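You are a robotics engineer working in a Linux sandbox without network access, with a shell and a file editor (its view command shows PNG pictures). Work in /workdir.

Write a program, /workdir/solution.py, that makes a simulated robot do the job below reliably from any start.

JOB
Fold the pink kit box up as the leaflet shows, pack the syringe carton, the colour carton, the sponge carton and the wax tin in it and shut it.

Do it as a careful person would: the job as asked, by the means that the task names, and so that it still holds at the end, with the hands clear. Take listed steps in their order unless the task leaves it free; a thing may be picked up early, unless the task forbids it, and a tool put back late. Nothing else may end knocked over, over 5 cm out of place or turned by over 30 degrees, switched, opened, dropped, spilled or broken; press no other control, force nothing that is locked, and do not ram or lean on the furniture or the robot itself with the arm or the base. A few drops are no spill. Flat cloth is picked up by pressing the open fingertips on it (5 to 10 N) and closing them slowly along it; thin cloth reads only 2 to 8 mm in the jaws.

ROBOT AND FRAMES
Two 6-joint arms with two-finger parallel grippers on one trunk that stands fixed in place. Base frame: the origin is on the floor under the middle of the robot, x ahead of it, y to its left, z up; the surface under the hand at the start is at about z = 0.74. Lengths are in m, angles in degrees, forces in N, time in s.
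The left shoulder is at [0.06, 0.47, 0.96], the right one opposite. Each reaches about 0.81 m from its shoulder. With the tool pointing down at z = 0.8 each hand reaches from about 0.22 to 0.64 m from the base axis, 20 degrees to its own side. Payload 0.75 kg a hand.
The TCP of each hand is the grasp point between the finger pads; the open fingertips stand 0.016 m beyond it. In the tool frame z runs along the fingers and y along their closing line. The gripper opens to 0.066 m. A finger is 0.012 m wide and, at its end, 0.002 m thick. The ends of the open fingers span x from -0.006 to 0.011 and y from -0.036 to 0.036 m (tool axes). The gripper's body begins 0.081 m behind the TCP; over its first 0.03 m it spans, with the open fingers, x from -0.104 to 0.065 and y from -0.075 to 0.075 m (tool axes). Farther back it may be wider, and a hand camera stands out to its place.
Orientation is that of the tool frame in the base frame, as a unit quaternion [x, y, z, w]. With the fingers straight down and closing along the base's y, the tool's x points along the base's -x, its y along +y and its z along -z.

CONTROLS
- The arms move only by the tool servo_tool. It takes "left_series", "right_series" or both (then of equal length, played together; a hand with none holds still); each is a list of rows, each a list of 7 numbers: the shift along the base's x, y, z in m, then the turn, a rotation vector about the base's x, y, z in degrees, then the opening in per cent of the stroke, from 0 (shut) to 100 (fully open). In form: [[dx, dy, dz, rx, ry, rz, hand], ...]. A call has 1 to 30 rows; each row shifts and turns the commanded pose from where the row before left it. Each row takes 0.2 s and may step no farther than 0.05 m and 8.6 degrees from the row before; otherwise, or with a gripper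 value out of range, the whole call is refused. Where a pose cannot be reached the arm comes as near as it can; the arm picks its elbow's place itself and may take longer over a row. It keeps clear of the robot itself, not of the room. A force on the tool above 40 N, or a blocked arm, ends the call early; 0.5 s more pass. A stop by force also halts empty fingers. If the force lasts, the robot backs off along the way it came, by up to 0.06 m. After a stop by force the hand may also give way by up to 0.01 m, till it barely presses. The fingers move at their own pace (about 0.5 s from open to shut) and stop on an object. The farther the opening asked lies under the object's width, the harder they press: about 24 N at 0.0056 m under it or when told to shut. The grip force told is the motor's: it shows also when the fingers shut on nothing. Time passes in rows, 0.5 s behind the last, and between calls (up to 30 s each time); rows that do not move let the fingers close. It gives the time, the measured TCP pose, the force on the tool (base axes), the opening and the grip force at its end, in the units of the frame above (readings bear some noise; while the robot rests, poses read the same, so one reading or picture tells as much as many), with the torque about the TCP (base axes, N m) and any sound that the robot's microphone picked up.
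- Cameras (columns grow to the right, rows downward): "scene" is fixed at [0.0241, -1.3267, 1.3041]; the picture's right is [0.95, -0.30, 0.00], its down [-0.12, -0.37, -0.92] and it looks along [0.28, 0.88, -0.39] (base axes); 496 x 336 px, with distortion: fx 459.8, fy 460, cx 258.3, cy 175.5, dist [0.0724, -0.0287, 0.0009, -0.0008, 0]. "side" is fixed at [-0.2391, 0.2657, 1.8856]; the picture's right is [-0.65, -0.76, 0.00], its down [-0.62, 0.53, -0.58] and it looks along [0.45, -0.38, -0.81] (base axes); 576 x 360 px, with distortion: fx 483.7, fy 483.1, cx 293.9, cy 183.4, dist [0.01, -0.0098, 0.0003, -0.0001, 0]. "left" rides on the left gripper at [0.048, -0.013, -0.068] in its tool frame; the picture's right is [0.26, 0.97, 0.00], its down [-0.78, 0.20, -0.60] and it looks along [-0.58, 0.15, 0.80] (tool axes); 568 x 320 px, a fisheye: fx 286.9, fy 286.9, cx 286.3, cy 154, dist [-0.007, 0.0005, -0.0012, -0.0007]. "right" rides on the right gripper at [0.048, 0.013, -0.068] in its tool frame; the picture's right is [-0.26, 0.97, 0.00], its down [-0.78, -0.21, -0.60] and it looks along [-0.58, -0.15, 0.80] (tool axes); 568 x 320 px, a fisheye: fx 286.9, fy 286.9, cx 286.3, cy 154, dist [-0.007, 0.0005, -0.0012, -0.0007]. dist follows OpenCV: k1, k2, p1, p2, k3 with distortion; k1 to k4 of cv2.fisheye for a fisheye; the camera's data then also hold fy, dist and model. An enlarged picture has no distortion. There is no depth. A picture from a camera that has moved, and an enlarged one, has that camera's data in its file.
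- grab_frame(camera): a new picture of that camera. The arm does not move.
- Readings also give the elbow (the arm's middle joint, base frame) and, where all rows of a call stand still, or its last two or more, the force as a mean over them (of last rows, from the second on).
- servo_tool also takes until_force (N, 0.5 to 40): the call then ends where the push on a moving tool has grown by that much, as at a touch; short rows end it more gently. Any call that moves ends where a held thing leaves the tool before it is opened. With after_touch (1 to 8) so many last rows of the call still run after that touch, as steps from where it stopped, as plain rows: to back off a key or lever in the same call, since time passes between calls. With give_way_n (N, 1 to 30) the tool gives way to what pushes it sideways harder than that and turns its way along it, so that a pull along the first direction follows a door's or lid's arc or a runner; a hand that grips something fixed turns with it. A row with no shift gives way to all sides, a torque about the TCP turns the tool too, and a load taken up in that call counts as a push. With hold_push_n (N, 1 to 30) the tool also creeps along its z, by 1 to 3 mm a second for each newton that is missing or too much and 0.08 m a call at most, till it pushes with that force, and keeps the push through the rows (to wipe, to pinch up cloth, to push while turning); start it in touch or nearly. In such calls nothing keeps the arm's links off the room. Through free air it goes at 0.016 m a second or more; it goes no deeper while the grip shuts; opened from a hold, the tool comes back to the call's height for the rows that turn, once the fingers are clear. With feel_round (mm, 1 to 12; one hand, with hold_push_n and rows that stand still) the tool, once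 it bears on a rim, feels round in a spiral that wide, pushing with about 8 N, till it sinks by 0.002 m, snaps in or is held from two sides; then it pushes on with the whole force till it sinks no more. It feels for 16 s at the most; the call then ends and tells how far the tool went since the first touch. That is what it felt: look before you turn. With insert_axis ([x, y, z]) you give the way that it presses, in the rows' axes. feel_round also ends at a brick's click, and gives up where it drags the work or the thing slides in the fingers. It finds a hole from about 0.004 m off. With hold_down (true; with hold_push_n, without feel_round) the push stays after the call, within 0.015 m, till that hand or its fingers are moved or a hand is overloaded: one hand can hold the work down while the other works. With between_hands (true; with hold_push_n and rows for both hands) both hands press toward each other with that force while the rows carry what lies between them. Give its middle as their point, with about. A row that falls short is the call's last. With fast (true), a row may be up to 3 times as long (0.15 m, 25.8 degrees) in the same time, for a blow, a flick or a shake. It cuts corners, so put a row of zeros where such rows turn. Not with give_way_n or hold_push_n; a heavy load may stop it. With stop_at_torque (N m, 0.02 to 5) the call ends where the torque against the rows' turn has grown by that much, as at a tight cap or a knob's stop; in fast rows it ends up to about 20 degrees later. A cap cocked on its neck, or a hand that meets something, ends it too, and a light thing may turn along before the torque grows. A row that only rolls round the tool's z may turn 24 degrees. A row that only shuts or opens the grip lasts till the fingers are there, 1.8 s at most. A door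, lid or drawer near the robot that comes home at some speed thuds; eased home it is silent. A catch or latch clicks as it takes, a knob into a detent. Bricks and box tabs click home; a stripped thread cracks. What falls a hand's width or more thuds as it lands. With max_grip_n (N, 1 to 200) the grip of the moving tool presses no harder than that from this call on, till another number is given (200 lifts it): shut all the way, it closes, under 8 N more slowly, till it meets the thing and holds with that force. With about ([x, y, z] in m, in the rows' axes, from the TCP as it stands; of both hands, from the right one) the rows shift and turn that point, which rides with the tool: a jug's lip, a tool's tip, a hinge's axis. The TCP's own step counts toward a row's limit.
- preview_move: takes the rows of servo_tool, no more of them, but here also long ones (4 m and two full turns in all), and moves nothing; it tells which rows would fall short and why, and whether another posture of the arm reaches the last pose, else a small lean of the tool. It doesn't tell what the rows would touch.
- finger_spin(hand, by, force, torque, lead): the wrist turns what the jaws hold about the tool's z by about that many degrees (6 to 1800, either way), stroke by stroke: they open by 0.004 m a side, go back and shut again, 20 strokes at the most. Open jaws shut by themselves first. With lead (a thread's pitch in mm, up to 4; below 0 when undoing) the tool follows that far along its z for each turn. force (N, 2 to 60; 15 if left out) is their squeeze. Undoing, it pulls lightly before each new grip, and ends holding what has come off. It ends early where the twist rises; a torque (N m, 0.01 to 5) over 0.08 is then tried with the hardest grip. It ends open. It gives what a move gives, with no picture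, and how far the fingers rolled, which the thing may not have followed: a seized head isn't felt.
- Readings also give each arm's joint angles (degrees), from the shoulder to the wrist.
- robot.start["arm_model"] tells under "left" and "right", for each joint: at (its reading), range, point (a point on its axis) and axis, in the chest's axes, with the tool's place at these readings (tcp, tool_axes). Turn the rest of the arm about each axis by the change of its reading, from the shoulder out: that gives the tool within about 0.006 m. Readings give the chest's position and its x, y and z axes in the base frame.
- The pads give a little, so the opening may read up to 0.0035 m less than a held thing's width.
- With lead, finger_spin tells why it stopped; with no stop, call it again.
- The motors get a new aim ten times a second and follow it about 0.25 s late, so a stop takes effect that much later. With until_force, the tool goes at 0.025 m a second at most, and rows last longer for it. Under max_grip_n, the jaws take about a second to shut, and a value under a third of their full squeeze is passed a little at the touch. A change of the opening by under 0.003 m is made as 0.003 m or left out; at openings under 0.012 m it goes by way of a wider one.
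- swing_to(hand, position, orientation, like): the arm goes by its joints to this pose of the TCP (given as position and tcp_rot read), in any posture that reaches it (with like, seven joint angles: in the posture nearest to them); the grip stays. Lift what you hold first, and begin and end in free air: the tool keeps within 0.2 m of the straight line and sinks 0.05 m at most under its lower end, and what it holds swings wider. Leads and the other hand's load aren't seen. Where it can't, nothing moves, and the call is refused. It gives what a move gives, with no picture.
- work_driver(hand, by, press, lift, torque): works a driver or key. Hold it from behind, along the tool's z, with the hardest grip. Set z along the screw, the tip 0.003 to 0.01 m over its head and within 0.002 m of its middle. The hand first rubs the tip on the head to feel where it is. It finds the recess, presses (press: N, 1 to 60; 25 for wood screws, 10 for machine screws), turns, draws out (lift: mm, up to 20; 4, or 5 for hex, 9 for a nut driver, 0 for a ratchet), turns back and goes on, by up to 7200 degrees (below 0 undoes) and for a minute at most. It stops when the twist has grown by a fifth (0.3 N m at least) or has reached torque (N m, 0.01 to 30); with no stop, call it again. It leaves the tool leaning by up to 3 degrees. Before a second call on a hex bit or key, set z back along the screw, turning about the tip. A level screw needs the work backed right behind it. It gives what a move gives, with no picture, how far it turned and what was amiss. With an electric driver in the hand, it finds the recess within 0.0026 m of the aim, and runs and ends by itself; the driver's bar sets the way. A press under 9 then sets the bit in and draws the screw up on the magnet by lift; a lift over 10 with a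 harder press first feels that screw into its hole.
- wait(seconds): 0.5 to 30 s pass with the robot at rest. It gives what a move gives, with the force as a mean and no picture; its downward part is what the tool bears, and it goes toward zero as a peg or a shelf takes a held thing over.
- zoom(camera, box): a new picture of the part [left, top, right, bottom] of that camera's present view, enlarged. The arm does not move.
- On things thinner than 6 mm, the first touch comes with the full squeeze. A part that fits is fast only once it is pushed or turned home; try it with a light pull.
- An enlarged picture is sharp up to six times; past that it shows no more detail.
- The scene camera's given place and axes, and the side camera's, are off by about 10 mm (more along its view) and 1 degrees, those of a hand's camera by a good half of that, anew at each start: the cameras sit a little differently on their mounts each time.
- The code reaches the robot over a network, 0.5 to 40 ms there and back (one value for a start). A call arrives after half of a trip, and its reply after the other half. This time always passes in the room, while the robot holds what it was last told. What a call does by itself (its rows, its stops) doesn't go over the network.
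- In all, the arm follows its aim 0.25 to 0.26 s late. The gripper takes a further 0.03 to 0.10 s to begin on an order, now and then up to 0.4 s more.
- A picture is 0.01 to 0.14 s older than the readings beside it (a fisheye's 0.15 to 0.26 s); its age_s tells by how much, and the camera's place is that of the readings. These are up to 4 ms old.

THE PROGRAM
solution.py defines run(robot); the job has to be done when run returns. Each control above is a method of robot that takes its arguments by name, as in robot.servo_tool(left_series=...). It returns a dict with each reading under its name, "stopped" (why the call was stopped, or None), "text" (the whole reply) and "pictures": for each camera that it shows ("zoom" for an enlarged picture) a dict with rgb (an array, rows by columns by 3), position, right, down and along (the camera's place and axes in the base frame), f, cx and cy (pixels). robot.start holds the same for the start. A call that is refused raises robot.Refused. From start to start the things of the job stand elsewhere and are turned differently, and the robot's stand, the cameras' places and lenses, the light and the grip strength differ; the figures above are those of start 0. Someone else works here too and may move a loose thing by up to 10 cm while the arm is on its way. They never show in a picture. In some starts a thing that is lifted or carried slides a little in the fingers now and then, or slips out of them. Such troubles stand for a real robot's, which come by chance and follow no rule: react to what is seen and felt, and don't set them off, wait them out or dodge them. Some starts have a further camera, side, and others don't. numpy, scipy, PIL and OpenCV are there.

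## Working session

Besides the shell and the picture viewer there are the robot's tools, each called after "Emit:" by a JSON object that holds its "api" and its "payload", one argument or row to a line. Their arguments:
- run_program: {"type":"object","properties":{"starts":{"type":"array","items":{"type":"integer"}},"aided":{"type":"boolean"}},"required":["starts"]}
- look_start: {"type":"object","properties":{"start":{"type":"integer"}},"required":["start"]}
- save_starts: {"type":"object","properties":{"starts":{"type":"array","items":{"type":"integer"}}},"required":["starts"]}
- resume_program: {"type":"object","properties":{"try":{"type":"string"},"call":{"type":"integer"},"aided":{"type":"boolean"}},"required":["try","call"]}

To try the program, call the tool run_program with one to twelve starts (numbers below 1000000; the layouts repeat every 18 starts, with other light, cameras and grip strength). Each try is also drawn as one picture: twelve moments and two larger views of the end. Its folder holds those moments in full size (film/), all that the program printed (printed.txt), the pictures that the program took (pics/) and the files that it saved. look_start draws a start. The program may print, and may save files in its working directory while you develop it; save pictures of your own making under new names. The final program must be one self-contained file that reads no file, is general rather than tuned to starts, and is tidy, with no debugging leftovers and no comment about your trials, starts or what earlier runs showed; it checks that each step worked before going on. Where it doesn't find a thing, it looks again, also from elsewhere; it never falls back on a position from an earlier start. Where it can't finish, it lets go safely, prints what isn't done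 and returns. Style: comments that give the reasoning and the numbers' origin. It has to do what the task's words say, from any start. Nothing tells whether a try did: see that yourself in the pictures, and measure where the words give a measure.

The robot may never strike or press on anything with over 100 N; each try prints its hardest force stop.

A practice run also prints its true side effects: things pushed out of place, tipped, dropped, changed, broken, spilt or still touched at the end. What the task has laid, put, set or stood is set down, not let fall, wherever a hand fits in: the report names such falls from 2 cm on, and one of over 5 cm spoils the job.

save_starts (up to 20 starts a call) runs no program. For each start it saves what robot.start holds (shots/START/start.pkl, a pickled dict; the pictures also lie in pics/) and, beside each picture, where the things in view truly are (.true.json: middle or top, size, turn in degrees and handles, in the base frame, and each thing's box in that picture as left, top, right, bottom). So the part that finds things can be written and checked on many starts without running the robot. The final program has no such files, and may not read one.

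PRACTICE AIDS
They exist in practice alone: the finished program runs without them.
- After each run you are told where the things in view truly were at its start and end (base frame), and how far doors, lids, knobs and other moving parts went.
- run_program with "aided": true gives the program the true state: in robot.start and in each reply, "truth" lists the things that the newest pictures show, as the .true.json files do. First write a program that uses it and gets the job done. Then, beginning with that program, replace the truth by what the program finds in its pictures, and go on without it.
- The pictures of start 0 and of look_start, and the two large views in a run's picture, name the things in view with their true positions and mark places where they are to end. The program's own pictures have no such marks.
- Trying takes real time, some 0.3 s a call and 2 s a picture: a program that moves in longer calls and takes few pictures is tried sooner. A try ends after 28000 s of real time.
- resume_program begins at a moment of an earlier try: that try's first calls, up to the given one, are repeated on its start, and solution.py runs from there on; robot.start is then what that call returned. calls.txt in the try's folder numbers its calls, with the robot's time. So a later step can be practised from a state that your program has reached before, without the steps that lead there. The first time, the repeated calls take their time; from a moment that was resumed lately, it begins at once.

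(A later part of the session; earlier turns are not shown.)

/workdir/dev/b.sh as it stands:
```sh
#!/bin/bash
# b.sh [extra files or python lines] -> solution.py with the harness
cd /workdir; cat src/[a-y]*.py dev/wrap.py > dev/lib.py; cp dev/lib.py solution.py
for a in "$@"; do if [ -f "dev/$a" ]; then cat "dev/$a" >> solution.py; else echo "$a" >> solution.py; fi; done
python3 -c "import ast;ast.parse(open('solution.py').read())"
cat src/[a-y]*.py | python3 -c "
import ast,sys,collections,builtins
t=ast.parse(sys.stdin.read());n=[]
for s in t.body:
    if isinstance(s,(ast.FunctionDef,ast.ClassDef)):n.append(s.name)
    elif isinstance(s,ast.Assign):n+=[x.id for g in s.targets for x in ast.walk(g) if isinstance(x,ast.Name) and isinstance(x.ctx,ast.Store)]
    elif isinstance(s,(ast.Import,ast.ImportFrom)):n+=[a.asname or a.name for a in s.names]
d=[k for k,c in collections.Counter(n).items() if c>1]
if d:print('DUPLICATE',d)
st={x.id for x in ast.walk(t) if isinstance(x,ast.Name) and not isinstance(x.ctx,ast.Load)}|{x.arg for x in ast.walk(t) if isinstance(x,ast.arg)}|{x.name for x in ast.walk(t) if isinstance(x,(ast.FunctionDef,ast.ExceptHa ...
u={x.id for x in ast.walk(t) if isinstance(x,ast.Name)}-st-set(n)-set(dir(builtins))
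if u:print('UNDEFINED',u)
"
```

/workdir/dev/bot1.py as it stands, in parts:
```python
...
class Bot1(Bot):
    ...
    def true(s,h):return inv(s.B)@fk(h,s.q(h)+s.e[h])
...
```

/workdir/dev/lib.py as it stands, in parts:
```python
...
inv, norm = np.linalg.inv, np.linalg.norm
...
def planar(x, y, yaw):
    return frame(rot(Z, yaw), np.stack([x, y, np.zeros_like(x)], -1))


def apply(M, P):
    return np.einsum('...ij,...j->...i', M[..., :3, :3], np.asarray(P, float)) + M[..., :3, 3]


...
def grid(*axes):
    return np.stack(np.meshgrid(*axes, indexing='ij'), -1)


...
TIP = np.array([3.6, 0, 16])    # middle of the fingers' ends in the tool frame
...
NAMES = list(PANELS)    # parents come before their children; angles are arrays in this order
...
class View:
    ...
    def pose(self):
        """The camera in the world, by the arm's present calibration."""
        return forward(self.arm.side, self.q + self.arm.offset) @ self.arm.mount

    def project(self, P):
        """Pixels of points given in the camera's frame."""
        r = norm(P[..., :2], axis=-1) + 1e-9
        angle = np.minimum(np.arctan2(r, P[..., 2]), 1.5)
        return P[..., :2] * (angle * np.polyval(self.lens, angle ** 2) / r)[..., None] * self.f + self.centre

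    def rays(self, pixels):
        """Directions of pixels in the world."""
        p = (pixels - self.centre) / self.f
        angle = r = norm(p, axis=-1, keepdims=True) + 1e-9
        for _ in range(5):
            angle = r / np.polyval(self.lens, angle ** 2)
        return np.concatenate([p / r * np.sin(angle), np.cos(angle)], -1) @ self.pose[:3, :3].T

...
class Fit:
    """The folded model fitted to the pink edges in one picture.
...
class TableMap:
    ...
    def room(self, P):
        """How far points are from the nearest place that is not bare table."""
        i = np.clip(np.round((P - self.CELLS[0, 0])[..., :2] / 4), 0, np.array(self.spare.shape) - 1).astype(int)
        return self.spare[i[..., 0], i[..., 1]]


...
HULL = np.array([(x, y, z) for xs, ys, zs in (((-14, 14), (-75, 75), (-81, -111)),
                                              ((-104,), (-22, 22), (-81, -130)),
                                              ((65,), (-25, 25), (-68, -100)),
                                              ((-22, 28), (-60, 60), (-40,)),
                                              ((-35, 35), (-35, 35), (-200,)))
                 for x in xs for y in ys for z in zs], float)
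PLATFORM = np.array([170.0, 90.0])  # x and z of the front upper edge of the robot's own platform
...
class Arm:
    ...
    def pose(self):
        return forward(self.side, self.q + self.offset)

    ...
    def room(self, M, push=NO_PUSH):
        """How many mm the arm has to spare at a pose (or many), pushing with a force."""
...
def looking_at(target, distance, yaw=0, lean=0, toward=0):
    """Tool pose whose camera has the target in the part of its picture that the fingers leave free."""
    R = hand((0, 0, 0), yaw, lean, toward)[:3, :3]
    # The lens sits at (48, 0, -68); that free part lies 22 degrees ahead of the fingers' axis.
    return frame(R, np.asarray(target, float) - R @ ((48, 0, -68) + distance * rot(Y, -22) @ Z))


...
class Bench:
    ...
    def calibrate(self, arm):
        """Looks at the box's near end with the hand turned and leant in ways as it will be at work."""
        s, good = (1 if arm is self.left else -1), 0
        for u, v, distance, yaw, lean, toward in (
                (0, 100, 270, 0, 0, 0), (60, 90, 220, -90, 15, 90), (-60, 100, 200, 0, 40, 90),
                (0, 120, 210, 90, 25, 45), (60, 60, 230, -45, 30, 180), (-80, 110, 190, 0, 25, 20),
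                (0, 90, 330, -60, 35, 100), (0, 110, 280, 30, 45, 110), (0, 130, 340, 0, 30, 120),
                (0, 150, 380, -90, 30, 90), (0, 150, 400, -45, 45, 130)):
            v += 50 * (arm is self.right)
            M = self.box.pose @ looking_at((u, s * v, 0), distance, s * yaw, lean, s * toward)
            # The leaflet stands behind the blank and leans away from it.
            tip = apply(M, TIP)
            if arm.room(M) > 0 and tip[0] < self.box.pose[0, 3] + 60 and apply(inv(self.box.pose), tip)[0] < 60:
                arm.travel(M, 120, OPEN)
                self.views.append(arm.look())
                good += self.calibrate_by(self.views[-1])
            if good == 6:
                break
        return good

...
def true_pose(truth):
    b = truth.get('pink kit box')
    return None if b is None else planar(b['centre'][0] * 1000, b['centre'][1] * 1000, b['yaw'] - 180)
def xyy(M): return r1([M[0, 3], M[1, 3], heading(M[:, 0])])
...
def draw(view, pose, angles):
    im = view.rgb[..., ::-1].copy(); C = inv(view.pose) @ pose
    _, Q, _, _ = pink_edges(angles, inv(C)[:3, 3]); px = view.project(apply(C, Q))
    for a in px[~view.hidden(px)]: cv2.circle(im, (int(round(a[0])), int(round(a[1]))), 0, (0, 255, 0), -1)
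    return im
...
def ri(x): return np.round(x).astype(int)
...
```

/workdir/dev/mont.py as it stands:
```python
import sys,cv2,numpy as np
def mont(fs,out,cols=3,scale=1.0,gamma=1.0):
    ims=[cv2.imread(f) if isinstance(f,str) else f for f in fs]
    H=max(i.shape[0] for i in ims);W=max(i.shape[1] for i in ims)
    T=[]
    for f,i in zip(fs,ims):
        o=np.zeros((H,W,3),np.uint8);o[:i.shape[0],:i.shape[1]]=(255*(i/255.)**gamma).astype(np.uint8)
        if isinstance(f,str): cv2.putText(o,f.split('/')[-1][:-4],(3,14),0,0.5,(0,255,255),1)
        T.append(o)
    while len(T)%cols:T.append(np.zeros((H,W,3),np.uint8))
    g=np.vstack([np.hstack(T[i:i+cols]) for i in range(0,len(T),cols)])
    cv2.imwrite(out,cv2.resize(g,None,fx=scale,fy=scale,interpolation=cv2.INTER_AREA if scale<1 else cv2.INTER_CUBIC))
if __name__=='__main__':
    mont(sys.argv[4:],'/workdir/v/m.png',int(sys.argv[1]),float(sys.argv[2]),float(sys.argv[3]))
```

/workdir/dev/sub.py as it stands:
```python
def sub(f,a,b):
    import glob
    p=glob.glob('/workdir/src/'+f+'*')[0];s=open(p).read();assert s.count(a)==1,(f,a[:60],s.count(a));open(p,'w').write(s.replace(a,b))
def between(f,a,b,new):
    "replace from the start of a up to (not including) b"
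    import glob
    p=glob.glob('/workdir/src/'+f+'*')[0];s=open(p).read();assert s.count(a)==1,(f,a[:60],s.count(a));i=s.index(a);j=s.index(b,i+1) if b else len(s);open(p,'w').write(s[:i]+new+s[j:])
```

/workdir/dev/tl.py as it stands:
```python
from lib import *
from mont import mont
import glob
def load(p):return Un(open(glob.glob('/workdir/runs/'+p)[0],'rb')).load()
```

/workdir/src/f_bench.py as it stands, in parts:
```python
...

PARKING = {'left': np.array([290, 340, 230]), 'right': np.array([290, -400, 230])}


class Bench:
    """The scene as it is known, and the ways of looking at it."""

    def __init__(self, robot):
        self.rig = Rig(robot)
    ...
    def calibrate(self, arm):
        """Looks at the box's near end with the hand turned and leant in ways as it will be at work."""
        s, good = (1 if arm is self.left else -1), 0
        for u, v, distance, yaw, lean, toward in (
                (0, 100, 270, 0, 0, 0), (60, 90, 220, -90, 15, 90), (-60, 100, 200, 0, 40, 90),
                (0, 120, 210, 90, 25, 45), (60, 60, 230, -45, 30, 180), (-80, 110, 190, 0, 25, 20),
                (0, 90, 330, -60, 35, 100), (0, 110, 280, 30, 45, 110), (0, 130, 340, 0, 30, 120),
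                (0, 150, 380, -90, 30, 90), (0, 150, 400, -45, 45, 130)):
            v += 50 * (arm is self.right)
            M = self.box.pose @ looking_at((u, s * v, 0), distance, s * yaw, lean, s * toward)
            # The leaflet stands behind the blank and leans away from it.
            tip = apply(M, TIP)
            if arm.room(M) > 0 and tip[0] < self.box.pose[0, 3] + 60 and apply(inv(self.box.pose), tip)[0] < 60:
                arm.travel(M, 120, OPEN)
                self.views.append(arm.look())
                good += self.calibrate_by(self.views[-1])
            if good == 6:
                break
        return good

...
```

View /workdir/v/m.png

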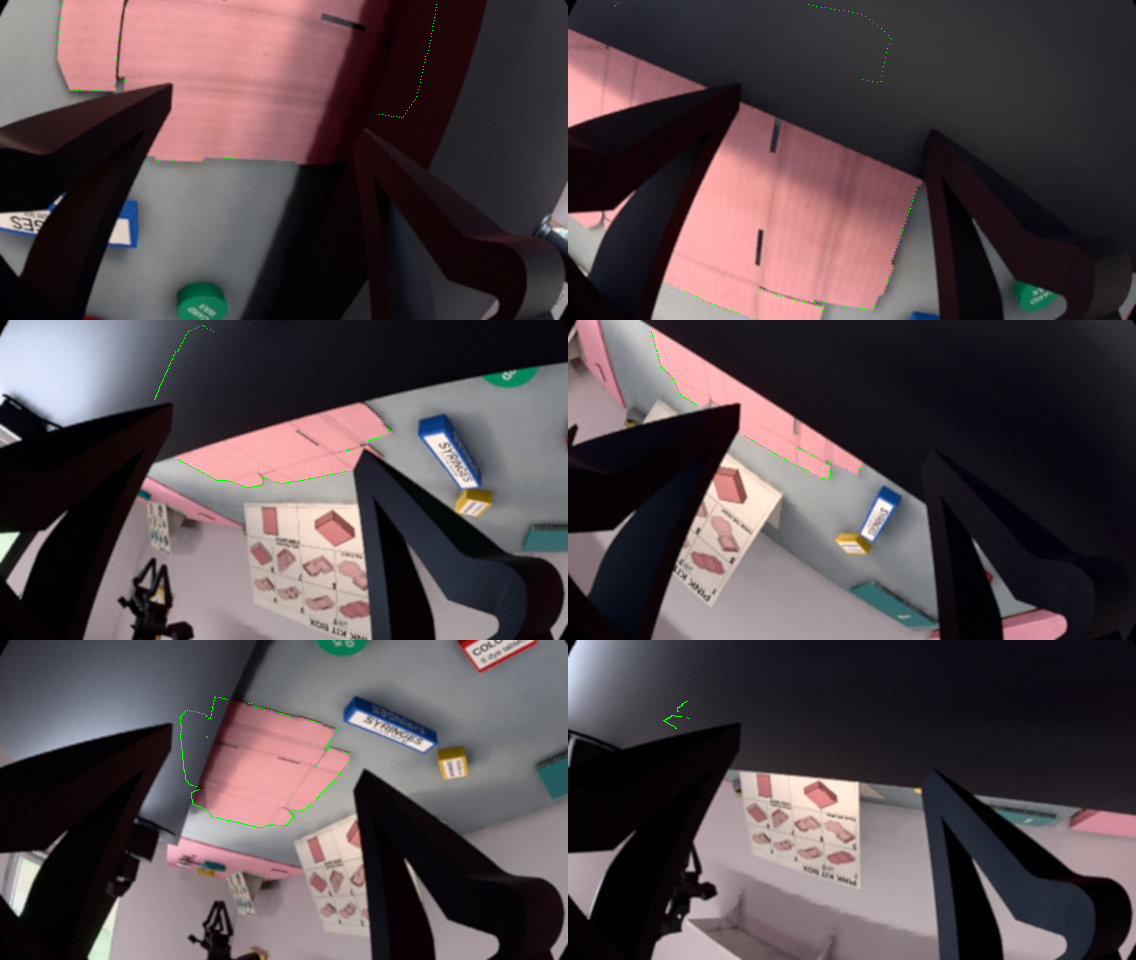

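```bash
cd /workdir; sed -n 1,135p src/c_vision.py
```

```text
# ---------------------------------------------------------------------------------------- pictures

class View:
    """A picture of a hand's fisheye camera, with the arm's readings at that moment."""

    def __init__(self, picture, arm):
        self.arm, self.q, self.width = arm, arm.q, arm.width
        self.rgb = picture['rgb']
        self.f = np.array([picture['f'], picture.get('fy', picture['f'])])
        self.centre = np.array([picture['cx'], picture['cy']])
        self.lens = np.r_[picture['dist'][3::-1], 1]
        self.size = np.array(self.rgb.shape[1::-1])

    @cached_property
    def smooth(self):
        """The picture without its grain, and brightened if it is darker than the usual."""
        smooth = cv2.GaussianBlur(self.rgb.astype(np.float32), (0, 0), 0.8)
        return smooth * np.float32(np.clip(175 / np.percentile(smooth.max(2), 88), 1, 2))

    @cached_property
    def pink(self):
        """Red minus green is high on the card, lit or shaded, and about 0 on all else near it."""
        return self.smooth[..., 0] - self.smooth[..., 1]

    @property
    def pose(self):
        """The camera in the world, by the arm's present calibration."""
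        return forward(self.arm.side, self.q + self.arm.offset) @ self.arm.mount

    def project(self, P):
        """Pixels of points given in the camera's frame."""
        r = norm(P[..., :2], axis=-1) + 1e-9
        angle = np.minimum(np.arctan2(r, P[..., 2]), 1.5)
        return P[..., :2] * (angle * np.polyval(self.lens, angle ** 2) / r)[..., None] * self.f + self.centre

    def rays(self, pixels):
        """Directions of pixels in the world."""
        p = (pixels - self.centre) / self.f
        angle = r = norm(p, axis=-1, keepdims=True) + 1e-9
        for _ in range(5):
            angle = r / np.polyval(self.lens, angle ** 2)
        return np.concatenate([p / r * np.sin(angle), np.cos(angle)], -1) @ self.pose[:3, :3].T

    @cached_property
    def blind(self):
        """The hand's own fingers, by their shape, and whatever else is black and broad."""
        black = (self.smooth.max(2) < 50) & (np.ptp(self.smooth, axis=2) < 22)
        mask = cv2.morphologyEx(np.uint8(black), cv2.MORPH_OPEN, np.ones((7, 7)))
        to_camera = inv(self.arm.mount)
        for s in (-1, 1):
            # Sections of a finger: height above its end, and its extent along the tool's x.
            sections = np.array([[(x, s * (self.width / 2 + y), 16 - h)
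                                  for x in xs for y in (0, 2.1 + 0.44 * min(h, 58))]
                                 for h, *xs in ((0, 8.5, -1.35), (40, 17, -16), (52, 28, -20),
                                                (62, 30, -24), (80, 24, -26))])
            for a, b in zip(sections, sections[1:]):
                for k in (0, 0.25, 0.5, 0.75):
                    piece = self.project(apply(to_camera, np.r_[a + (b - a) * k, a + (b - a) * (k + 0.25)]))
                    cv2.fillConvexPoly(mask, cv2.convexHull(piece.astype(np.int32)), 1)
        mask = cv2.dilate(mask, np.ones((9, 9)))
        mask[:3] = mask[-3:] = mask[:, :3] = mask[:, -3:] = 1
        return mask > 0

    def hidden(self, pixels):
        i = np.clip(np.round(pixels), 0, self.size - 1).astype(int)
        return self.blind[i[..., 1], i[..., 0]]

    def colours_at(self, P):
        """The colours at points of the world (an array of rows), and where they are not seen."""
        pixels = self.project(apply(inv(self.pose), P)).astype(np.float32)
        return cv2.remap(self.smooth, pixels, None, cv2.INTER_LINEAR), self.hidden(pixels)

    def edge_normals(self, C, P, along, across):
        """Pixels and normals of model edges, and how many pixels a shift of 1 mm moves them."""
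        pixels = self.project(apply(C, P))
        J = np.stack([self.project(apply(C, P + 0.1 * e)) - pixels for e in (X, Y, Z)], -1) * 10
        normals = np.einsum('nij,nj->ni', J, along)[:, ::-1] * (1, -1)
        normals /= norm(normals, axis=1, keepdims=True) + 1e-9
        gain = np.einsum('ni,nij->nj', normals, J)
        sense = np.sign((gain * across).sum(1))[:, None]
        return pixels, normals * sense, gain * sense


def find_steps(channel, pixels, normals, reach):
    """Offset (px) and height of the best downward step of a channel along each normal."""
    span = np.ceil(np.max(reach, initial=1)) + 1.5
    k = np.arange(-span, span + 0.1, 0.5)
    at = pixels[:, None] + normals[:, None] * k[:, None]
    profile = map_coordinates(channel, [at[..., 1], at[..., 0]], order=1, mode='nearest')
    fall, k = profile[:, :-4] - profile[:, 4:], k[2:-2]
    near = k / np.reshape(reach, (-1, 1))
    j = (fall * np.exp(-0.5 * near ** 2) * (abs(near) <= 1))[:, 1:-1].argmax(1) + 1
    a, b, c = (fall[np.arange(len(j)), j + d] for d in (-1, 0, 1))
    return k[j] + 0.25 * np.clip((a - c) / np.minimum(a - 2 * b + c, -1e-6), -2, 2), b


def robust_step(A, offsets, weights, x, sigma, scale):
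    """Gauss-Newton step of x (prior 0 +- sigma) that explains the offsets, outliers apart."""
    step = np.zeros(len(x))
    for widen in (4, 2, 1, 1):
        w = weights / (1 + ((offsets - A @ step) / (scale * widen)) ** 2)
        information = A.T @ (A * w[:, None])
        step = np.linalg.solve(information + np.diag(sigma ** -2.0), A.T @ (w * offsets) - x / sigma ** 2)
    return step, information


def remount(mount, x):
    """The camera's pose on the hand if the hand seems moved by x (shifts, turns about the lens)."""
    lens = frame(p=mount[:3, 3])
    return lens @ inv(twist(x)) @ inv(lens) @ mount


def fit_mount(views):
    """The camera's true place on the hand, from the outline of the open fingers in its pictures.

    Returns the pose in the tool frame and the information matrix of that fit.
    """
    view, model = views[0], []
    dark = -np.mean([v.smooth.mean(2) for v in views], 0)
    for s in (-1, 1):
        # A finger's end, and the two long edges that bound it as the camera sees it.
        a, b = np.array([(8.5, s * view.width / 2, 16), (-1.35, s * view.width / 2, 16)])
        for start, way, length, out in ((a + (0, s * 2.1, 0), (0.2, s * 0.44, -1), 25, (0, s, 0.3)),
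                                        (a - 0.7 * X, -X, 8, Z), (b, (-0.36, s * 0.1, -1), 35, -X)):
            model += [(start + np.multiply(way, k), way, out) for k in np.linspace(1, length, 12)]
    P, along, across = np.swapaxes(np.array(model, float), 0, 1)
    x, sigma = np.zeros(6), np.array([5, 5, 5, 1.0, 1, 1])
    lever = P - view.arm.mount[:3, 3]
    for reach in (30, 20, 14, 10, 5, 3, 3):
        mount = remount(view.arm.mount, x)
        pixels, normals, gain = view.edge_normals(inv(mount), P, along, across)
        offsets, height = find_steps(dark, pixels, normals, reach)
        A = np.c_[gain, np.radians(np.cross(lever, gain))]
        step, information = robust_step(A, offsets, (height > 15) * 4.0, x, sigma, reach / 8)
        x += step
```

```bash
cd /workdir; sed -n 1,247p src/e_arm.py
```

```text
# ---------------------------------------------------------------------------------------- the arms

# Measured on the robot, from the shoulder out: how stiffly each motor holds its aim (N m per
# degree), and by how many degrees friction leaves it short of it.
STIFFNESS = np.array([1.6, 4.0, 3.6, 0.75, 1.2, 0.2])
FRICTION = np.array([0.37, 0.8, 0.33, 0.22, 0.18, 0.33])
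# The hand's outermost points in the tool frame: the ends of the fingers' rail, the bracket, the
# camera, the fingers' roots and the wrist. The first three follow the sizes given in the task.
HULL = np.array([(x, y, z) for xs, ys, zs in (((-14, 14), (-75, 75), (-81, -111)),
                                              ((-104,), (-22, 22), (-81, -130)),
                                              ((65,), (-25, 25), (-68, -100)),
                                              ((-22, 28), (-60, 60), (-40,)),
                                              ((-35, 35), (-35, 35), (-200,)))
                 for x in xs for y in ys for z in zs], float)
PLATFORM = np.array([170.0, 90.0])  # x and z of the front upper edge of the robot's own platform
# The joints' ranges in robot.start['arm_model'] less a margin, and without the straight wrist.
JOINT_RANGE = np.array([(-168, -100, 0, -168, 12, -168), (168, 68.5, 165, 168, 122, 168)])
# How far from the shoulder the wrist may go; at 606 mm the arm is straight. A long move with a half
# turn of the hand puts it off by up to 15 mm, so on those it keeps farther in.
FULL_STRETCH, EASY_STRETCH = 595, 578
NO_PUSH = np.zeros(3)
FELL_SHORT = 'it fell short'


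class Arm:
    """One arm, moved by the true pose of its tool.

    The true joint angles are the read ones plus `offset`. The rows of servo_tool are steps of a
    commanded pose that cannot be read, so `aim` keeps book of it. Each aim lies beyond its goal by
    the friction, and by what the soft joints give under the force that the tool is to exert.
    """

    def __init__(self, rig, side):
        self.rig, self.side = rig, side
        self.offset = np.zeros(6)
        picture = rig.readings['pictures'][side]
        u, _, v = np.linalg.svd(np.column_stack([picture[k] for k in ('right', 'down', 'along')]))
        self.mount = inv(self.read_pose) @ frame(u @ v, np.multiply(picture['position'], 1000) - TABLE * Z)
        self.balance = np.ones(3, np.float32)
        self.opening = self.width
        self.finger = 0  # which fingertip bears the load: +-1 as in hand(), 0 for the middle
        self.slipped_at = None
        self.forget()

    def forget(self):
        """After a stop, the robot's aim is where the arm stands."""
        self.aim, self.goal, self.trust = self.read_pose, self.pose, 0
        self.lag, self.load, self.trim = np.zeros(6), NO_PUSH, np.zeros(3)

    def reading(self, name):
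        return np.array(self.rig.readings['%s_%s' % (self.side, name)], float)

    @property
    def read_pose(self):
        R = Rotation.from_quat(self.reading('tcp_rot')).as_matrix()
        return frame(R, self.reading('position') * 1000 - TABLE * Z)

    @property
    def q(self):
        return joints(self.side, self.read_pose)

    @property
    def pose(self):
        return forward(self.side, self.q + self.offset)

    @property
    def width(self):
        return float(self.reading('gripper_width')) * 1000

    @property
    def miss(self):
        """From the fingertips to where they should be."""
        return apply(self.goal, TIP) - apply(self.pose, TIP)

    def look(self):
        return View(self.rig.call('grab_frame', camera=self.side)['pictures'][self.side], self)

    def room(self, M, push=NO_PUSH):
        """How many mm the arm has to spare at a pose (or many), pushing with a force."""
        q = joints(self.side, M) - self.offset
        q = q + torques(self.side, q, TIP, push) / STIFFNESS
        # By preview_move, the robot refuses aims with the wrist beyond 598 mm, with the hand near
        # the arm's own foot, or with HULL within 6 mm of PLATFORM.
        aim = forward(self.side, q)
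        spare = [593 - norm(wrist(self.side, P), axis=-1) for P in (M, aim)]
        spare.append(norm((apply(M[..., None, :, :], HULL) - SHOULDER[self.side])[..., :2], axis=-1).min(-1) - 140)
        for P, keep in ((M, 0), (aim, 9)):
            beyond = apply(P[..., None, :, :], HULL)[..., ::2] - PLATFORM
            gap = np.where((beyond > 0).all(-1), norm(beyond, axis=-1), beyond.max(-1))
            spare.append(gap.min(-1) - keep)
        # The last joint must not get there by way of a full turn. A degree counts as 3 mm.
        q[..., 5] = wrap(q[..., 5] - q[..., 0] + self.yaw_of(M)) + q[..., 0] - self.yaw_of(M)
        spare.append(3 * np.minimum(q - JOINT_RANGE[0], JOINT_RANGE[1] - q).min(-1))
        if self.rig.leaflet:
            spare.append(self.rig.leaflet.distance(apply(M[..., None, :, :], HULL)).min(-1) - 8)
        return np.min(spare, 0)

    def yaw_of(self, M):
        """The hand's yaw as in hand(), counted through the middle of the wrist's range."""
        middle = -45 if self.side == 'left' else 45
        turn = np.degrees(np.arctan2(-M[..., 1, 0] - M[..., 0, 1], M[..., 1, 1] - M[..., 0, 0]))
        return wrap(turn - middle) + middle

    def _split(self, M):
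        """Tip, lean and yaw: in these terms paths are straight and never wind the wrist up."""
        sideways = np.cross(M[:3, 2], Z)
        lean = sideways / (norm(sideways) + 1e-12) * np.degrees(np.arctan2(norm(sideways), -M[2, 2]))
        return np.r_[apply(M, TIP), lean, self.yaw_of(M)]

    def within_reach(self, M, stretch=FULL_STRETCH):
        """The pose, drawn in toward the shoulder if the wrist would be too far from it."""
        w = wrist(self.side, M)
        return frame(p=w * min(0, stretch / norm(w) - 1)) @ M

    def _path(self, poses, openings, step, turn, stretch):
        a, was, path = self._split(self.goal), self.opening, []
        for M, opening in zip(poses, openings):
            b = self._split(M)
            count = int(max(norm(b[:3] - a[:3]) / step, norm(b[3:] - a[3:]) / turn, 0.01) - 1e-6) + 1
            for k in np.arange(1, count + 1) / count:
                x = a + (b - a) * k
                R = Rotation.from_rotvec(x[3:6], degrees=True).as_matrix() @ rot(Z, x[6]) @ DOWN
                path.append((self.within_reach(frame(R, x[:3] - R @ TIP), stretch), was + (opening - was) * k))
            a, was = b, opening
        return path

    def move(self, poses, opening=None, push=None, step=25, turn=6, rest=0, stretch=FULL_STRETCH, **options):
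        """Runs through poses, then rests for some rows. Returns why the robot stopped, or None.

        `opening` is one width, taken up at once, or one for each pose. The force that the tool
        exerts goes over to `push` along the way. `step` and `turn` are the most for a row.
        """
        poses = np.reshape(poses, (-1, 4, 4))
        if np.ndim(opening) == 0:
            self.opening = self.opening if opening is None else opening
            opening = [self.opening] * len(poses)
        path = self._path(poses, opening, step, turn, stretch)
        loads = np.linspace(self.load, self.load if push is None else push, len(path) + 1)[1:]
        plan = [(*point, load) for point, load in zip(path, loads)]
        plan += plan[-1:] * rest
        if norm(wrist(self.side, poses[-1])) > 612:
            raise Trouble('the %s arm does not reach its goal' % self.side)
        while plan:
            rows = [self._row(*point) for point in plan[:30]]
            reply = self.rig.call('servo_tool', **{self.side + '_series': rows}, **options)
            short = re.search(r'out of reach.*?row (\d+)', reply['text'], re.S)
            astray = 'out of reach' in reply['text'] or norm(self.miss) > 35
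            stopped = reply['stopped'] or (FELL_SHORT if astray else None)
            # Card that slides off a pad ends a call just as a lost load does; the move goes on.
            slipped = stopped and re.search(r'row (\d+).*held thing left', stopped)
            if stopped:
                self.forget()
            if slipped:
                self.slipped_at = apply(self.pose, TIP)
                plan = plan[int(slipped[1]):] or (plan[-1:] if len(plan) > 1 else [])
            elif stopped == FELL_SHORT and short and int(short[1]) < len(plan) - rest and norm(
                    apply(plan[int(short[1]) - 1][0], TIP) - apply(self.pose, TIP)) < 15:
                plan = plan[int(short[1]):]  # a point on the way may be missed by a little
            elif stopped:
                return stopped
            else:
                plan = plan[30:]
        return None

    def _row(self, M, opening, load):
        q = joints(self.side, M)
        # Friction changes sides as soon as a joint's goal has moved by a tenth of a degree.
        self.lag = np.clip(self.lag + (q - joints(self.side, self.goal)) / 0.06, -1, 1)
        q = q - self.offset
        point = TIP + Y * self.finger * min(opening + 3, OPEN) / 2
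        aim = forward(self.side, q + FRICTION * self.lag + torques(self.side, q, point, load) / STIFFNESS)
        way = aim[:3, 3] + self.trim - self.aim[:3, 3]
        turn = Rotation.from_matrix(aim[:3, :3] @ self.aim[:3, :3].T).as_rotvec(degrees=True)
        part = min(1, 49 / (norm(way) + 1e-9), 8.5 / (norm(turn) + 1e-9))  # a row's limits
        R = Rotation.from_rotvec(turn * part, degrees=True).as_matrix()
        self.aim = frame(R @ self.aim[:3, :3], self.aim[:3, 3] + way * part)
        self.goal, self.opening, self.load = M, opening, load
        return np.r_[way * part / 1000, turn * part, np.clip(100 * opening / OPEN, 0, 100)].tolist()

    def reach(self, poses, opening=None, within=None, **options):
        """Moves through free air and comes to rest, with `within` that near to the last pose."""
        poses = np.reshape(poses, (-1, 4, 4))
        for _ in range(4):
            self.goal, self.load, self.trim = self.pose, NO_PUSH, np.zeros(3)
            stopped = self.move(poses, opening, rest=3, **options)
            if stopped == FELL_SHORT and norm(apply(poses[-1], TIP) - apply(self.pose, TIP)) < (within or 20):
                return
            if stopped:
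                raise Trouble('the %s arm was stopped: %s' % (self.side, stopped))
            # Nothing touches the tool, so what a moved joint misses by is an error in the books.
            wrong = (self.q + self.offset - joints(self.side, self.goal)) * abs(self.lag)
            self.aim = forward(self.side, joints(self.side, self.aim) + wrong * (0.6 if self.trust else 1))
            self.trust += 1
            if within is None or norm(self.miss) < within:
                return
            poses = poses[-1:]

    def make_up(self, rows=2):
        """Under load: aims farther by most of what the tips still miss, by 12 mm in all at most."""
        self.trim = self.trim + 0.7 * self.miss
        self.trim *= min(1, 12 / (norm(self.trim) + 1e-9))
        if rows:
            self.move([self.goal] * rows)

    def travel(self, M, height, opening=None, within=None):
        """Goes to a pose by way of a height that clears whatever lies between."""
        ends = [self.pose, M]
        over = [shift(0, 0, max(0, height - apply(P, TIP)[2])) @ P for P in ends]
        if norm(ends[0][:2, 3] - M[:2, 3]) < 15 and norm(untwist(inv(ends[0]) @ M)[3:]) < 10:
            self.reach(M, opening, within, step=35, turn=7)
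        elif norm(wrist(self.side, M)) < EASY_STRETCH:
            self.reach([*over, M], opening, within, step=35, turn=7, stretch=EASY_STRETCH)
        else:
            self.reach([over[0], self.within_reach(over[1], EASY_STRETCH)], opening, step=35, turn=7,
                       stretch=EASY_STRETCH)
            self.reach([self.within_reach(over[1]), M], opening, within)

    def grip(self, opening, force=200, rows=6):
        """Opens or shuts the jaws in place; under a force limit they need over a second."""
        return self.move([self.goal] * rows, opening, max_grip_n=force)


class Rig:
    """The robot: its latest readings, its two arms, and the leaflet that they must keep clear of."""

    def __init__(self, robot):
        self.robot, self.readings, self.leaflet, self.clicks = robot, robot.start, None, 0
        self.left, self.right = Arm(self, 'left'), Arm(self, 'right')
        self.arms = (self.left, self.right)

    def call(self, name, **arguments):
        try:
            reply = getattr(self.robot, name)(**arguments)
        except self.robot.Refused as refusal:
            raise Trouble('the robot refused %s: %s' % (name, refusal)) from refusal
        if 'left_position' in reply:
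            self.readings = reply
        self.clicks += str(reply.get('heard')).count('click')
        return reply

    def wait(self, seconds):
        stopped = self.call('wait', seconds=float(seconds))['stopped']
        for arm in self.arms:
            if stopped and arm.side in stopped:
                arm.forget()
```

```bash
cd /workdir; cat > /tmp/e.py <<'EOF'
from sub import *
sub('c_', '''        """The hand's own fingers, by their shape, and whatever else is black and broad."""
''', '''        """The hand's own fingers and the robot's platform, by their shape, and what else is black and broad."""
''')
sub('c_', '''        mask = cv2.dilate(mask, np.ones((9, 9)))
''', '''        eye, rays = self.pose[:3, 3], self.rays(grid(*map(np.arange, self.size)).swapaxes(0, 1))
        mask[eye[0] + rays[..., 0] * (PLATFORM[1] - eye[2]) / np.minimum(rays[..., 2], -0.01) < PLATFORM[0]] = 1
        mask = cv2.dilate(mask, np.ones((9, 9)))
''')
EOF
cp -r src /tmp/src_092; cd dev; PYTHONPATH=.:$PYTHONPATH python3 /tmp/e.py; ./b.sh; grep -n "^def grid" -A4 ../src/a_*.py
cat > /tmp/a.py <<'EOF'
from tl import *
import time
np.set_printoptions(suppress=True, precision=1)
job = load('092_start102/t46.pkl')[0]
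box = job.box
ims=[]
for k,v in enumerate(job.views):
    t=time.time(); v.blind; t=time.time()-t
    sigma = np.r_[25, 25, 15, 4, 4, 4, np.clip(box.doubt, 0.3, 2)]
    f = Fit(v, box.pose, box.angles, sigma)
    f2 = Fit(v, f.pose, box.angles, np.minimum(sigma, [4]*3+[1]*3+[2]*len(NAMES)))
    print(k, v.arm.side, ri(v.pose[:3,3]), '%.2f %d | %.2f %d' % (f.share, f.found.sum(), f2.share, f2.found.sum()), xyy(f2.pose), '%.3f'%t)
    if k in (0,5,8,11,12,13,14,15):
        im=draw(v, f2.pose, box.angles); im=np.uint8(255*(im/255)**0.6); e=cv2.morphologyEx(np.uint8(v.blind),cv2.MORPH_GRADIENT,np.ones((2,2)))>0; im[e]=(0,255,255); ims.append(im)
mont(ims,'/workdir/v/m.png',2,0.8)
EOF
PYTHONPATH=.:$PYTHONPATH python3 /tmp/a.py
```

```text
79:def grid(*axes):
80-    return np.stack(np.meshgrid(*axes, indexing='ij'), -1)
81-
82-
83-# -------------------------------------------------------------------------------------- kinematics
0 left [226 317 322] 0.00 0 | 0.00 0 [ 258.7 -185.6    9.8] 0.052
1 left [287 319 345] 0.75 60 | 0.75 60 [ 268.6 -181.4    9.6] 0.053
2 left [276  92 338] 0.71 49 | 0.71 49 [ 264.7 -182.5    9.3] 0.051
3 left [221  95 316] 0.00 0 | 0.00 0 [ 258.7 -185.6    9.8] 0.046
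4 right [ 221 -366  316] 0.70 48 | 0.70 48 [ 258.  -186.9   10.1] 0.048
5 right [ 282 -366  347] 0.91 201 | 0.91 201 [ 258.  -186.1    9.8] 0.049
6 right [ 283 -147  345] 0.86 221 | 0.86 221 [ 258.2 -185.5    9.9] 0.053
7 right [ 225 -147  317] 0.88 152 | 0.88 152 [ 259.9 -185.3    9.6] 0.050
8 right [ 182 -338  247] 0.85 197 | 0.85 197 [ 259.3 -185.7    9.7] 0.050
9 right [ 210 -369  189] 0.73 133 | 0.73 133 [ 259.  -185.7    9.8] 0.050
10 right [ 225 -584  184] 0.78 245 | 0.78 246 [ 258.6 -185.5    9.7] 0.052
11 left [297 -83 177] 0.55 78 | 0.55 78 [ 260.4 -185.4    9.8] 0.053
12 left [154 -76 190] 0.79 101 | 0.80 101 [ 259.5 -184.2    9.9] 0.050
13 left [ 96 133 178] 0.87 200 | 0.87 200 [ 259.1 -184.2    9.4] 0.052
14 left [  2  22 235] 0.82 176 | 0.82 176 [ 258.7 -185.6    9.8] 0.051
15 left [175 257 239] 0.91 301 | 0.91 301 [ 262.7 -186.7    9.2] 0.053
16 left [-58 185 152] 0.00 0 | 0.00 0 [ 258.7 -185.6    9.8] 0.049
```

View /workdir/v/m.png

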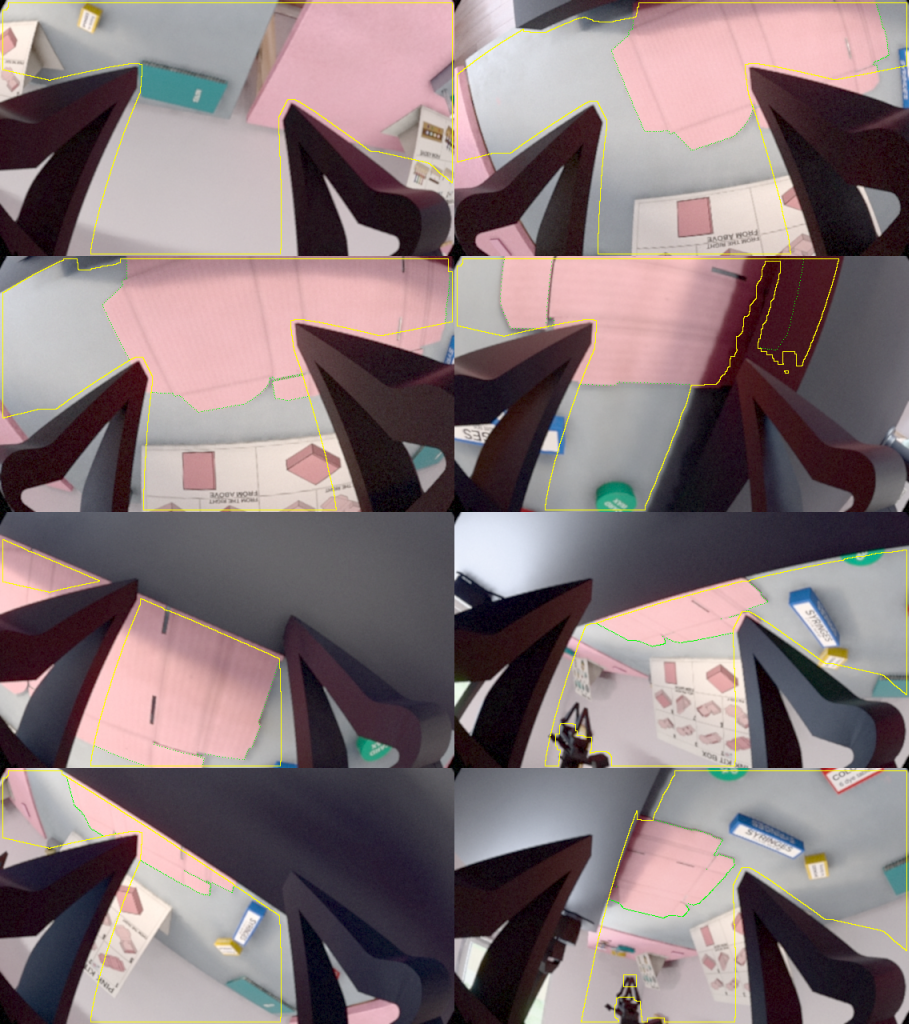

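```bash
cd /workdir/dev; cat > /tmp/a.py <<'EOF'
from tl import *
job = load('092_start102/t46.pkl')[0]
ims=[]
for k in (11,15,5,6):
    v=job.views[k]; im=np.uint8(255*(v.rgb[...,::-1]/255)**0.45).copy()
    for z,c in ((0,(0,255,0)),(20,(255,255,0)),(40,(255,0,0)),(90,(0,255,255))):
        P=np.c_[np.full(60,170.),np.linspace(-600,300,60),np.full(60,z)]
        for a in v.project(apply(inv(v.pose),P)): cv2.circle(im,(int(a[0]),int(a[1])),1,c,-1)
    ims.append(im)
mont(ims,'/workdir/v/m.png',2,1)
EOF
PYTHONPATH=.:$PYTHONPATH python3 /tmp/a.py
```

```text
(no output)
```

View /workdir/v/m.png

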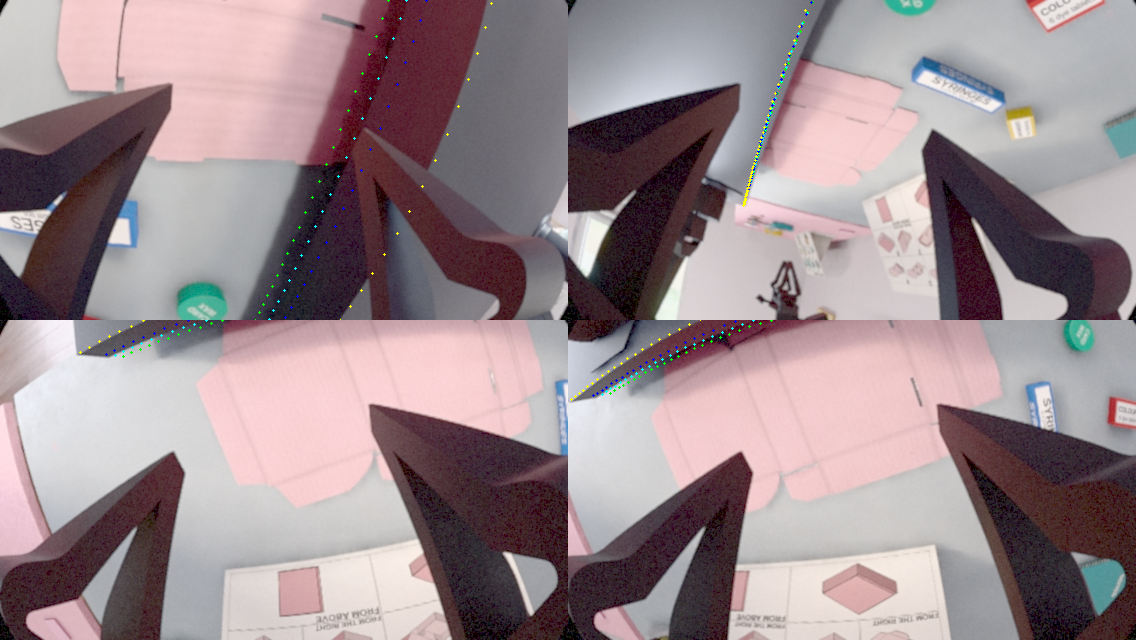

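```bash
cd /workdir; cat > /tmp/e.py <<'EOF'
from sub import *
sub('c_', '''        mask[eye[0] + rays[..., 0] * (PLATFORM[1] - eye[2]) / np.minimum(rays[..., 2], -0.01) < PLATFORM[0]] = 1
''', '''        for z in (PLATFORM[1], 20):  # the edges of its front face
            mask[eye[0] + rays[..., 0] * (z - eye[2]) / np.minimum(rays[..., 2], -0.01) < PLATFORM[0]] = 1
''')
sub('f_', '''            # The leaflet stands behind the blank and leans away from it.
            tip = apply(M, TIP)
            if arm.room(M) > 0 and tip[0] < self.box.pose[0, 3] + 60 and apply(inv(self.box.pose), tip)[0] < 60:
''', '''            # The tips stay between the robot's trunk and the leaflet, which stands behind the blank.
            tip = apply(M, TIP)
            if arm.room(M) > 0 and 100 < tip[0] < self.box.pose[0, 3] + 60 and apply(inv(self.box.pose), tip)[0] < 60:
''')
EOF
cd dev; PYTHONPATH=.:$PYTHONPATH python3 /tmp/e.py; ./b.sh; awk 'length>120{print FILENAME": "FNR}' ../src/*.py
cat > /tmp/a.py <<'EOF'
from tl import *
import json
np.set_printoptions(suppress=True, precision=1)
job = load('092_start102/t46.pkl')[0]
box = job.box
for k,v in enumerate(job.views):
    sigma = np.r_[25, 25, 15, 4, 4, 4, np.clip(box.doubt, 0.3, 2)]
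    f = Fit(v, box.pose, box.angles, sigma)
    f2 = Fit(v, f.pose, box.angles, np.minimum(sigma, [4]*3+[1]*3+[2]*len(NAMES)))
    if k>3: print(k, v.arm.side[0], '%.2f %d' % (f2.share, f2.found.sum()), end='; ')
print()
for s in range(18):
    B=None
    for p in glob.glob('/workdir/shots/%d/**/*.true.json'%s, recursive=True):
        T=json.load(open(p)); T=T if isinstance(T,list) else T.get('things',T.get('truth'))
        for t in T:
            if t['name']=='pink kit box': B=true_pose({t['name']:t})
    if B is None: print(s,'?'); continue
    out=[]
    for arm in job.rig.arms:
        sg = 1 if arm is job.left else -1; r=''
        for u, v, distance, yaw, lean, toward in (
                (0, 100, 270, 0, 0, 0), (60, 90, 220, -90, 15, 90), (-60, 100, 200, 0, 40, 90),
                (0, 120, 210, 90, 25, 45), (60, 60, 230, -45, 30, 180), (-80, 110, 190, 0, 25, 20),
                (0, 90, 330, -60, 35, 100), (0, 110, 280, 30, 45, 110), (0, 130, 340, 0, 30, 120),
                (0, 150, 380, -90, 30, 90), (0, 150, 400, -45, 45, 130)):
            v += 50*(arm is job.right)
            M = B @ looking_at((u, sg*v, 0), distance, sg*yaw, lean, sg*toward); tip = apply(M, TIP)
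            ok = arm.room(M)>0 and tip[0] < B[0, 3] + 60 and apply(inv(B), tip)[0] < 60
            r += '.' if not ok else 'o' if tip[0]>100 else 'x'
        out.append(r)
    print(s, ri(xyy(B)), *out)
EOF
PYTHONPATH=.:$PYTHONPATH python3 /tmp/a.py
```

```text
4 r 0.70 48; 5 r 0.91 201; 6 r 0.91 214; 7 r 0.88 152; 8 r 0.85 197; 9 r 0.86 129; 10 r 0.88 246; 11 l 0.80 78; 12 l 0.80 101; 13 l 0.87 200; 14 l 0.82 176; 15 l 0.92 299; 16 l 0.00 0; 
0 [ 414 -265  -21] ..o...ooo.o oo.ooo...o.
1 [ 383 -199    2] ..o...o.ooo o.oooooo.oo
2 [ 343 -167   30] ...o.oo.oox o.o..o.oo.o
3 [ 436 -136   -9] ..o.o.ooooo o.ooooo..o.
4 [400 -85  -5] o.o.oooooo. o.ooooo..o.
5 [ 352 -110   -8] o.oooooooo. o..ooo...o.
6 [ 420 -225   30] .oo...o.oox o.o.oo.oo.o
7 [453 -33   0] o.oooooooo. o.oooooooo.
8 [312 -79  13] o..oooo.o.. o.o.oooo...
9 [ 314 -111  -12] o.ooooooo.. o..ooo.....
10 [ 480 -154   11] ..o...o.ooo o.o.ooooo.o
11 [ 423 -326   10] ..o...ooooo o.o..oooo.o
12 [ 264 -184   10] ...o.oo.xox o....oo....
13 [ 321 -265   -5] ..o...o.ooo .o.o.oo..oo
14 [ 384 -120    7] o.ooooo.oo. o.oooooo.o.
15 [ 462 -205  -15] ..o...ooo.o o.ooooo..o.
16 [ 519 -245    7] ..o...ooooo o.ooooooo.o
17 [ 359 -292  -21] ..o...ooo.o ...o.....o.
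```

```bash
cd /workdir/dev; cat > /tmp/a.py <<'EOF'
from tl import *
import json
np.set_printoptions(suppress=True, precision=1)
job = load('092_start102/s1.pkl')[0]
leaf = job.rig.leaflet; job.rig.leaflet=None
rel = inv(planar(606,-316,-90)) @ leaf.pose
POSES=((0, 100, 270, 0, 0, 0), (60, 90, 220, -90, 15, 90), (-60, 100, 200, 0, 40, 90),
                (0, 120, 210, 90, 25, 45), (60, 60, 230, -45, 30, 180), (-80, 110, 190, 0, 25, 20),
                (0, 90, 330, -60, 35, 100), (0, 110, 280, 30, 45, 110), (0, 130, 340, 0, 30, 120),
                (0, 150, 380, -90, 30, 90), (0, 150, 400, -45, 45, 130))
for s in range(18):
    B=L=None
    for p in glob.glob('/workdir/shots/%d/**/*.true.json'%s, recursive=True):
        T=json.load(open(p)); T=T if isinstance(T,list) else T.get('things',T.get('truth'))
        for t in T:
            if t['name']=='pink kit box': B=true_pose({t['name']:t})
            if t['name']=='box leaflet': L=planar(t['centre'][0]*1000,t['centre'][1]*1000,t['yaw'])
    if L is not None: leaf.pose = L@rel
    out=[]
    for arm in job.rig.arms:
        sg = 1 if arm is job.left else -1
        for more in ((0,50) if sg==1 else (50,-40)):
            r=''; d=999
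            for u, v, distance, yaw, lean, toward in POSES:
                M = B @ looking_at((u, sg*(v+more), 0), distance, sg*yaw, lean, sg*toward); tip = apply(M, TIP)
                ok = arm.room(M)>0 and 100<tip[0] < B[0, 3] + 60 and apply(inv(B), tip)[0] < 60
                r += 'o' if ok else '.'
                if ok and L is not None: d=min(d, leaf.distance(np.r_[apply(M,HULL),[tip]]).min())
            out.append('%s %3d'%(r,d))
    print('%2d'%s, *out)
EOF
PYTHONPATH=.:$PYTHONPATH python3 /tmp/a.py
```

```text
 0 ..o...ooo.o 999 ..o...ooo.o 999 oo.ooo...o. 999 o..ooo...o. 999
 1 ..o...o.ooo 999 ..o.ooo.oo. 999 o.oooooo.oo 999 o.oooooo.o. 999
 2 ...o.oo.oo. 999 o..o.oo..o. 999 o.o..o.oo.o 999 o.o.oo.oo.o 999
 3 ..o.o.ooooo 999 o.o.o.ooo.o 999 o.ooooo..o. 999 o.oooooo.o. 999
 4 o.o.oooooo. 999 o.oooooooo. 999 o.ooooo..o. 999 o.oooooo.o. 999
 5 o.oooooooo. 999 o.oooooooo. 999 o..ooo...o. 999 o.oooo...o. 999
 6 .oo...o.oo. 999 ...o.oo.oo. 999 o.o.oo.oo.o 999 o.o..o.oo.o 999
 7 o.oooooooo. 999 o.oooooooo. 999 o.oooooooo. 999 o.oooooooo. 999
 8 o..oooo.o.. 999 o..ooo..o.. 999 o.o.oooo... 999 o.oooooo... 999
 9 o.ooooooo.. 999 o.o.ooooo.. 999 o..ooo..... 999 o..ooo..... 999
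10 ..o...o.ooo 999 ..o.ooo.oo. 999 o.o.ooooo.o 999 o.ooooooo.o 999
11 ..o...ooooo 999 ..o...ooooo 999 o.o..oooo.o 999 o.oo.oooooo 999
12 ...o.oo..o. 211 oo.oooo.... 231 o....oo.... 184 o..ooo...o. 159
13 ..o...o.ooo 999 ..o...o.ooo 999 .o.o.oo..oo 999 o..ooo...o. 999
14 o.ooooo.oo. 999 o.ooooo.oo. 999 o.oooooo.o. 999 o.oooooooo. 999
15 ..o...ooo.o 999 ..o...ooo.o 999 o.ooooo..o. 999 o.ooooo..o. 999
16 ..o...ooooo 999 ..o...ooooo 999 o.ooooooo.o 999 o.ooooooooo 999
17 ..o...ooo.o 999 ..o...ooo.o 999 ...o.....o. 999 o..ooo...o. 999
```

```bash
cd /workdir; cat > /tmp/e.py <<'EOF'
from sub import *
between('f_', "        s, good = (1 if arm is self.left else -1), 0\n", "            M = self.box.pose @ looking_at((u, s * v", '''        s, good = (1 if arm is self.left else -1), 0
        # If too few of the poses are within reach, they are aimed at another part of the blank.
        shifts = (0, 50) if arm is self.left else (50, -40)
        for more, (u, v, distance, yaw, lean, toward) in itertools.product(shifts, CALIBRATING):
''')
sub('f_', "looking_at((u, s * v, 0), distance", "looking_at((u, s * (v + more), 0), distance")
sub('f_', """'right': np.array([290, -400, 230])}
""", """'right': np.array([290, -400, 230])}
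# Arguments of looking_at in the box frame, for the left hand; the right one mirrors them.
CALIBRATING = ((0, 100, 270, 0, 0, 0), (60, 90, 220, -90, 15, 90), (-60, 100, 200, 0, 40, 90),
               (0, 120, 210, 90, 25, 45), (60, 60, 230, -45, 30, 180), (-80, 110, 190, 0, 25, 20),
               (0, 90, 330, -60, 35, 100), (0, 110, 280, 30, 45, 110), (0, 130, 340, 0, 30, 120),
               (0, 150, 380, -90, 30, 90), (0, 150, 400, -45, 45, 130))
""")
EOF
cd dev; PYTHONPATH=.:$PYTHONPATH python3 /tmp/e.py; ./b.sh "LAST=0"; awk 'length>120{print FILENAME": "FNR}' ../src/*.py; grep -n "def calibrate(self" -A20 ../src/f_bench.py; sed -i "s/        s.watch = s.truth.*/        s.watch = False/" wrap.py; ./b.sh "LAST=0"
```

```text
86:    def calibrate(self, arm):
87-        """Looks at the box's near end with the hand turned and leant in ways as it will be at work."""
88-        s, good = (1 if arm is self.left else -1), 0
89-        # If too few of the poses are within reach, they are aimed at another part of the blank.
90-        shifts = (0, 50) if arm is self.left else (50, -40)
91-        for more, (u, v, distance, yaw, lean, toward) in itertools.product(shifts, CALIBRATING):
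92-            M = self.box.pose @ looking_at((u, s * (v + more), 0), distance, s * yaw, lean, s * toward)
93-            # The tips stay between the robot's trunk and the leaflet, which stands behind the blank.
94-            tip = apply(M, TIP)
95-            if arm.room(M) > 0 and 100 < tip[0] < self.box.pose[0, 3] + 60 and apply(inv(self.box.pose), tip)[0] < 60:
96-                arm.travel(M, 120, OPEN)
97-                self.views.append(arm.look())
98-                good += self.calibrate_by(self.views[-1])
99-            if good == 6:
100-                break
101-        return good
102-
103-    def viewpoints(self, arm, target, distance):
104-        """Poses from which an arm can look at a point, the plainest first and each unlike the last."""
105-        home = heading(SHOULDER[arm.side] - target)
106-        options = grid([0, 60], [0, 45, -45, 90, -90], [0, 15, 30, 45], [home, 180, 0]).reshape(-1, 4)
```

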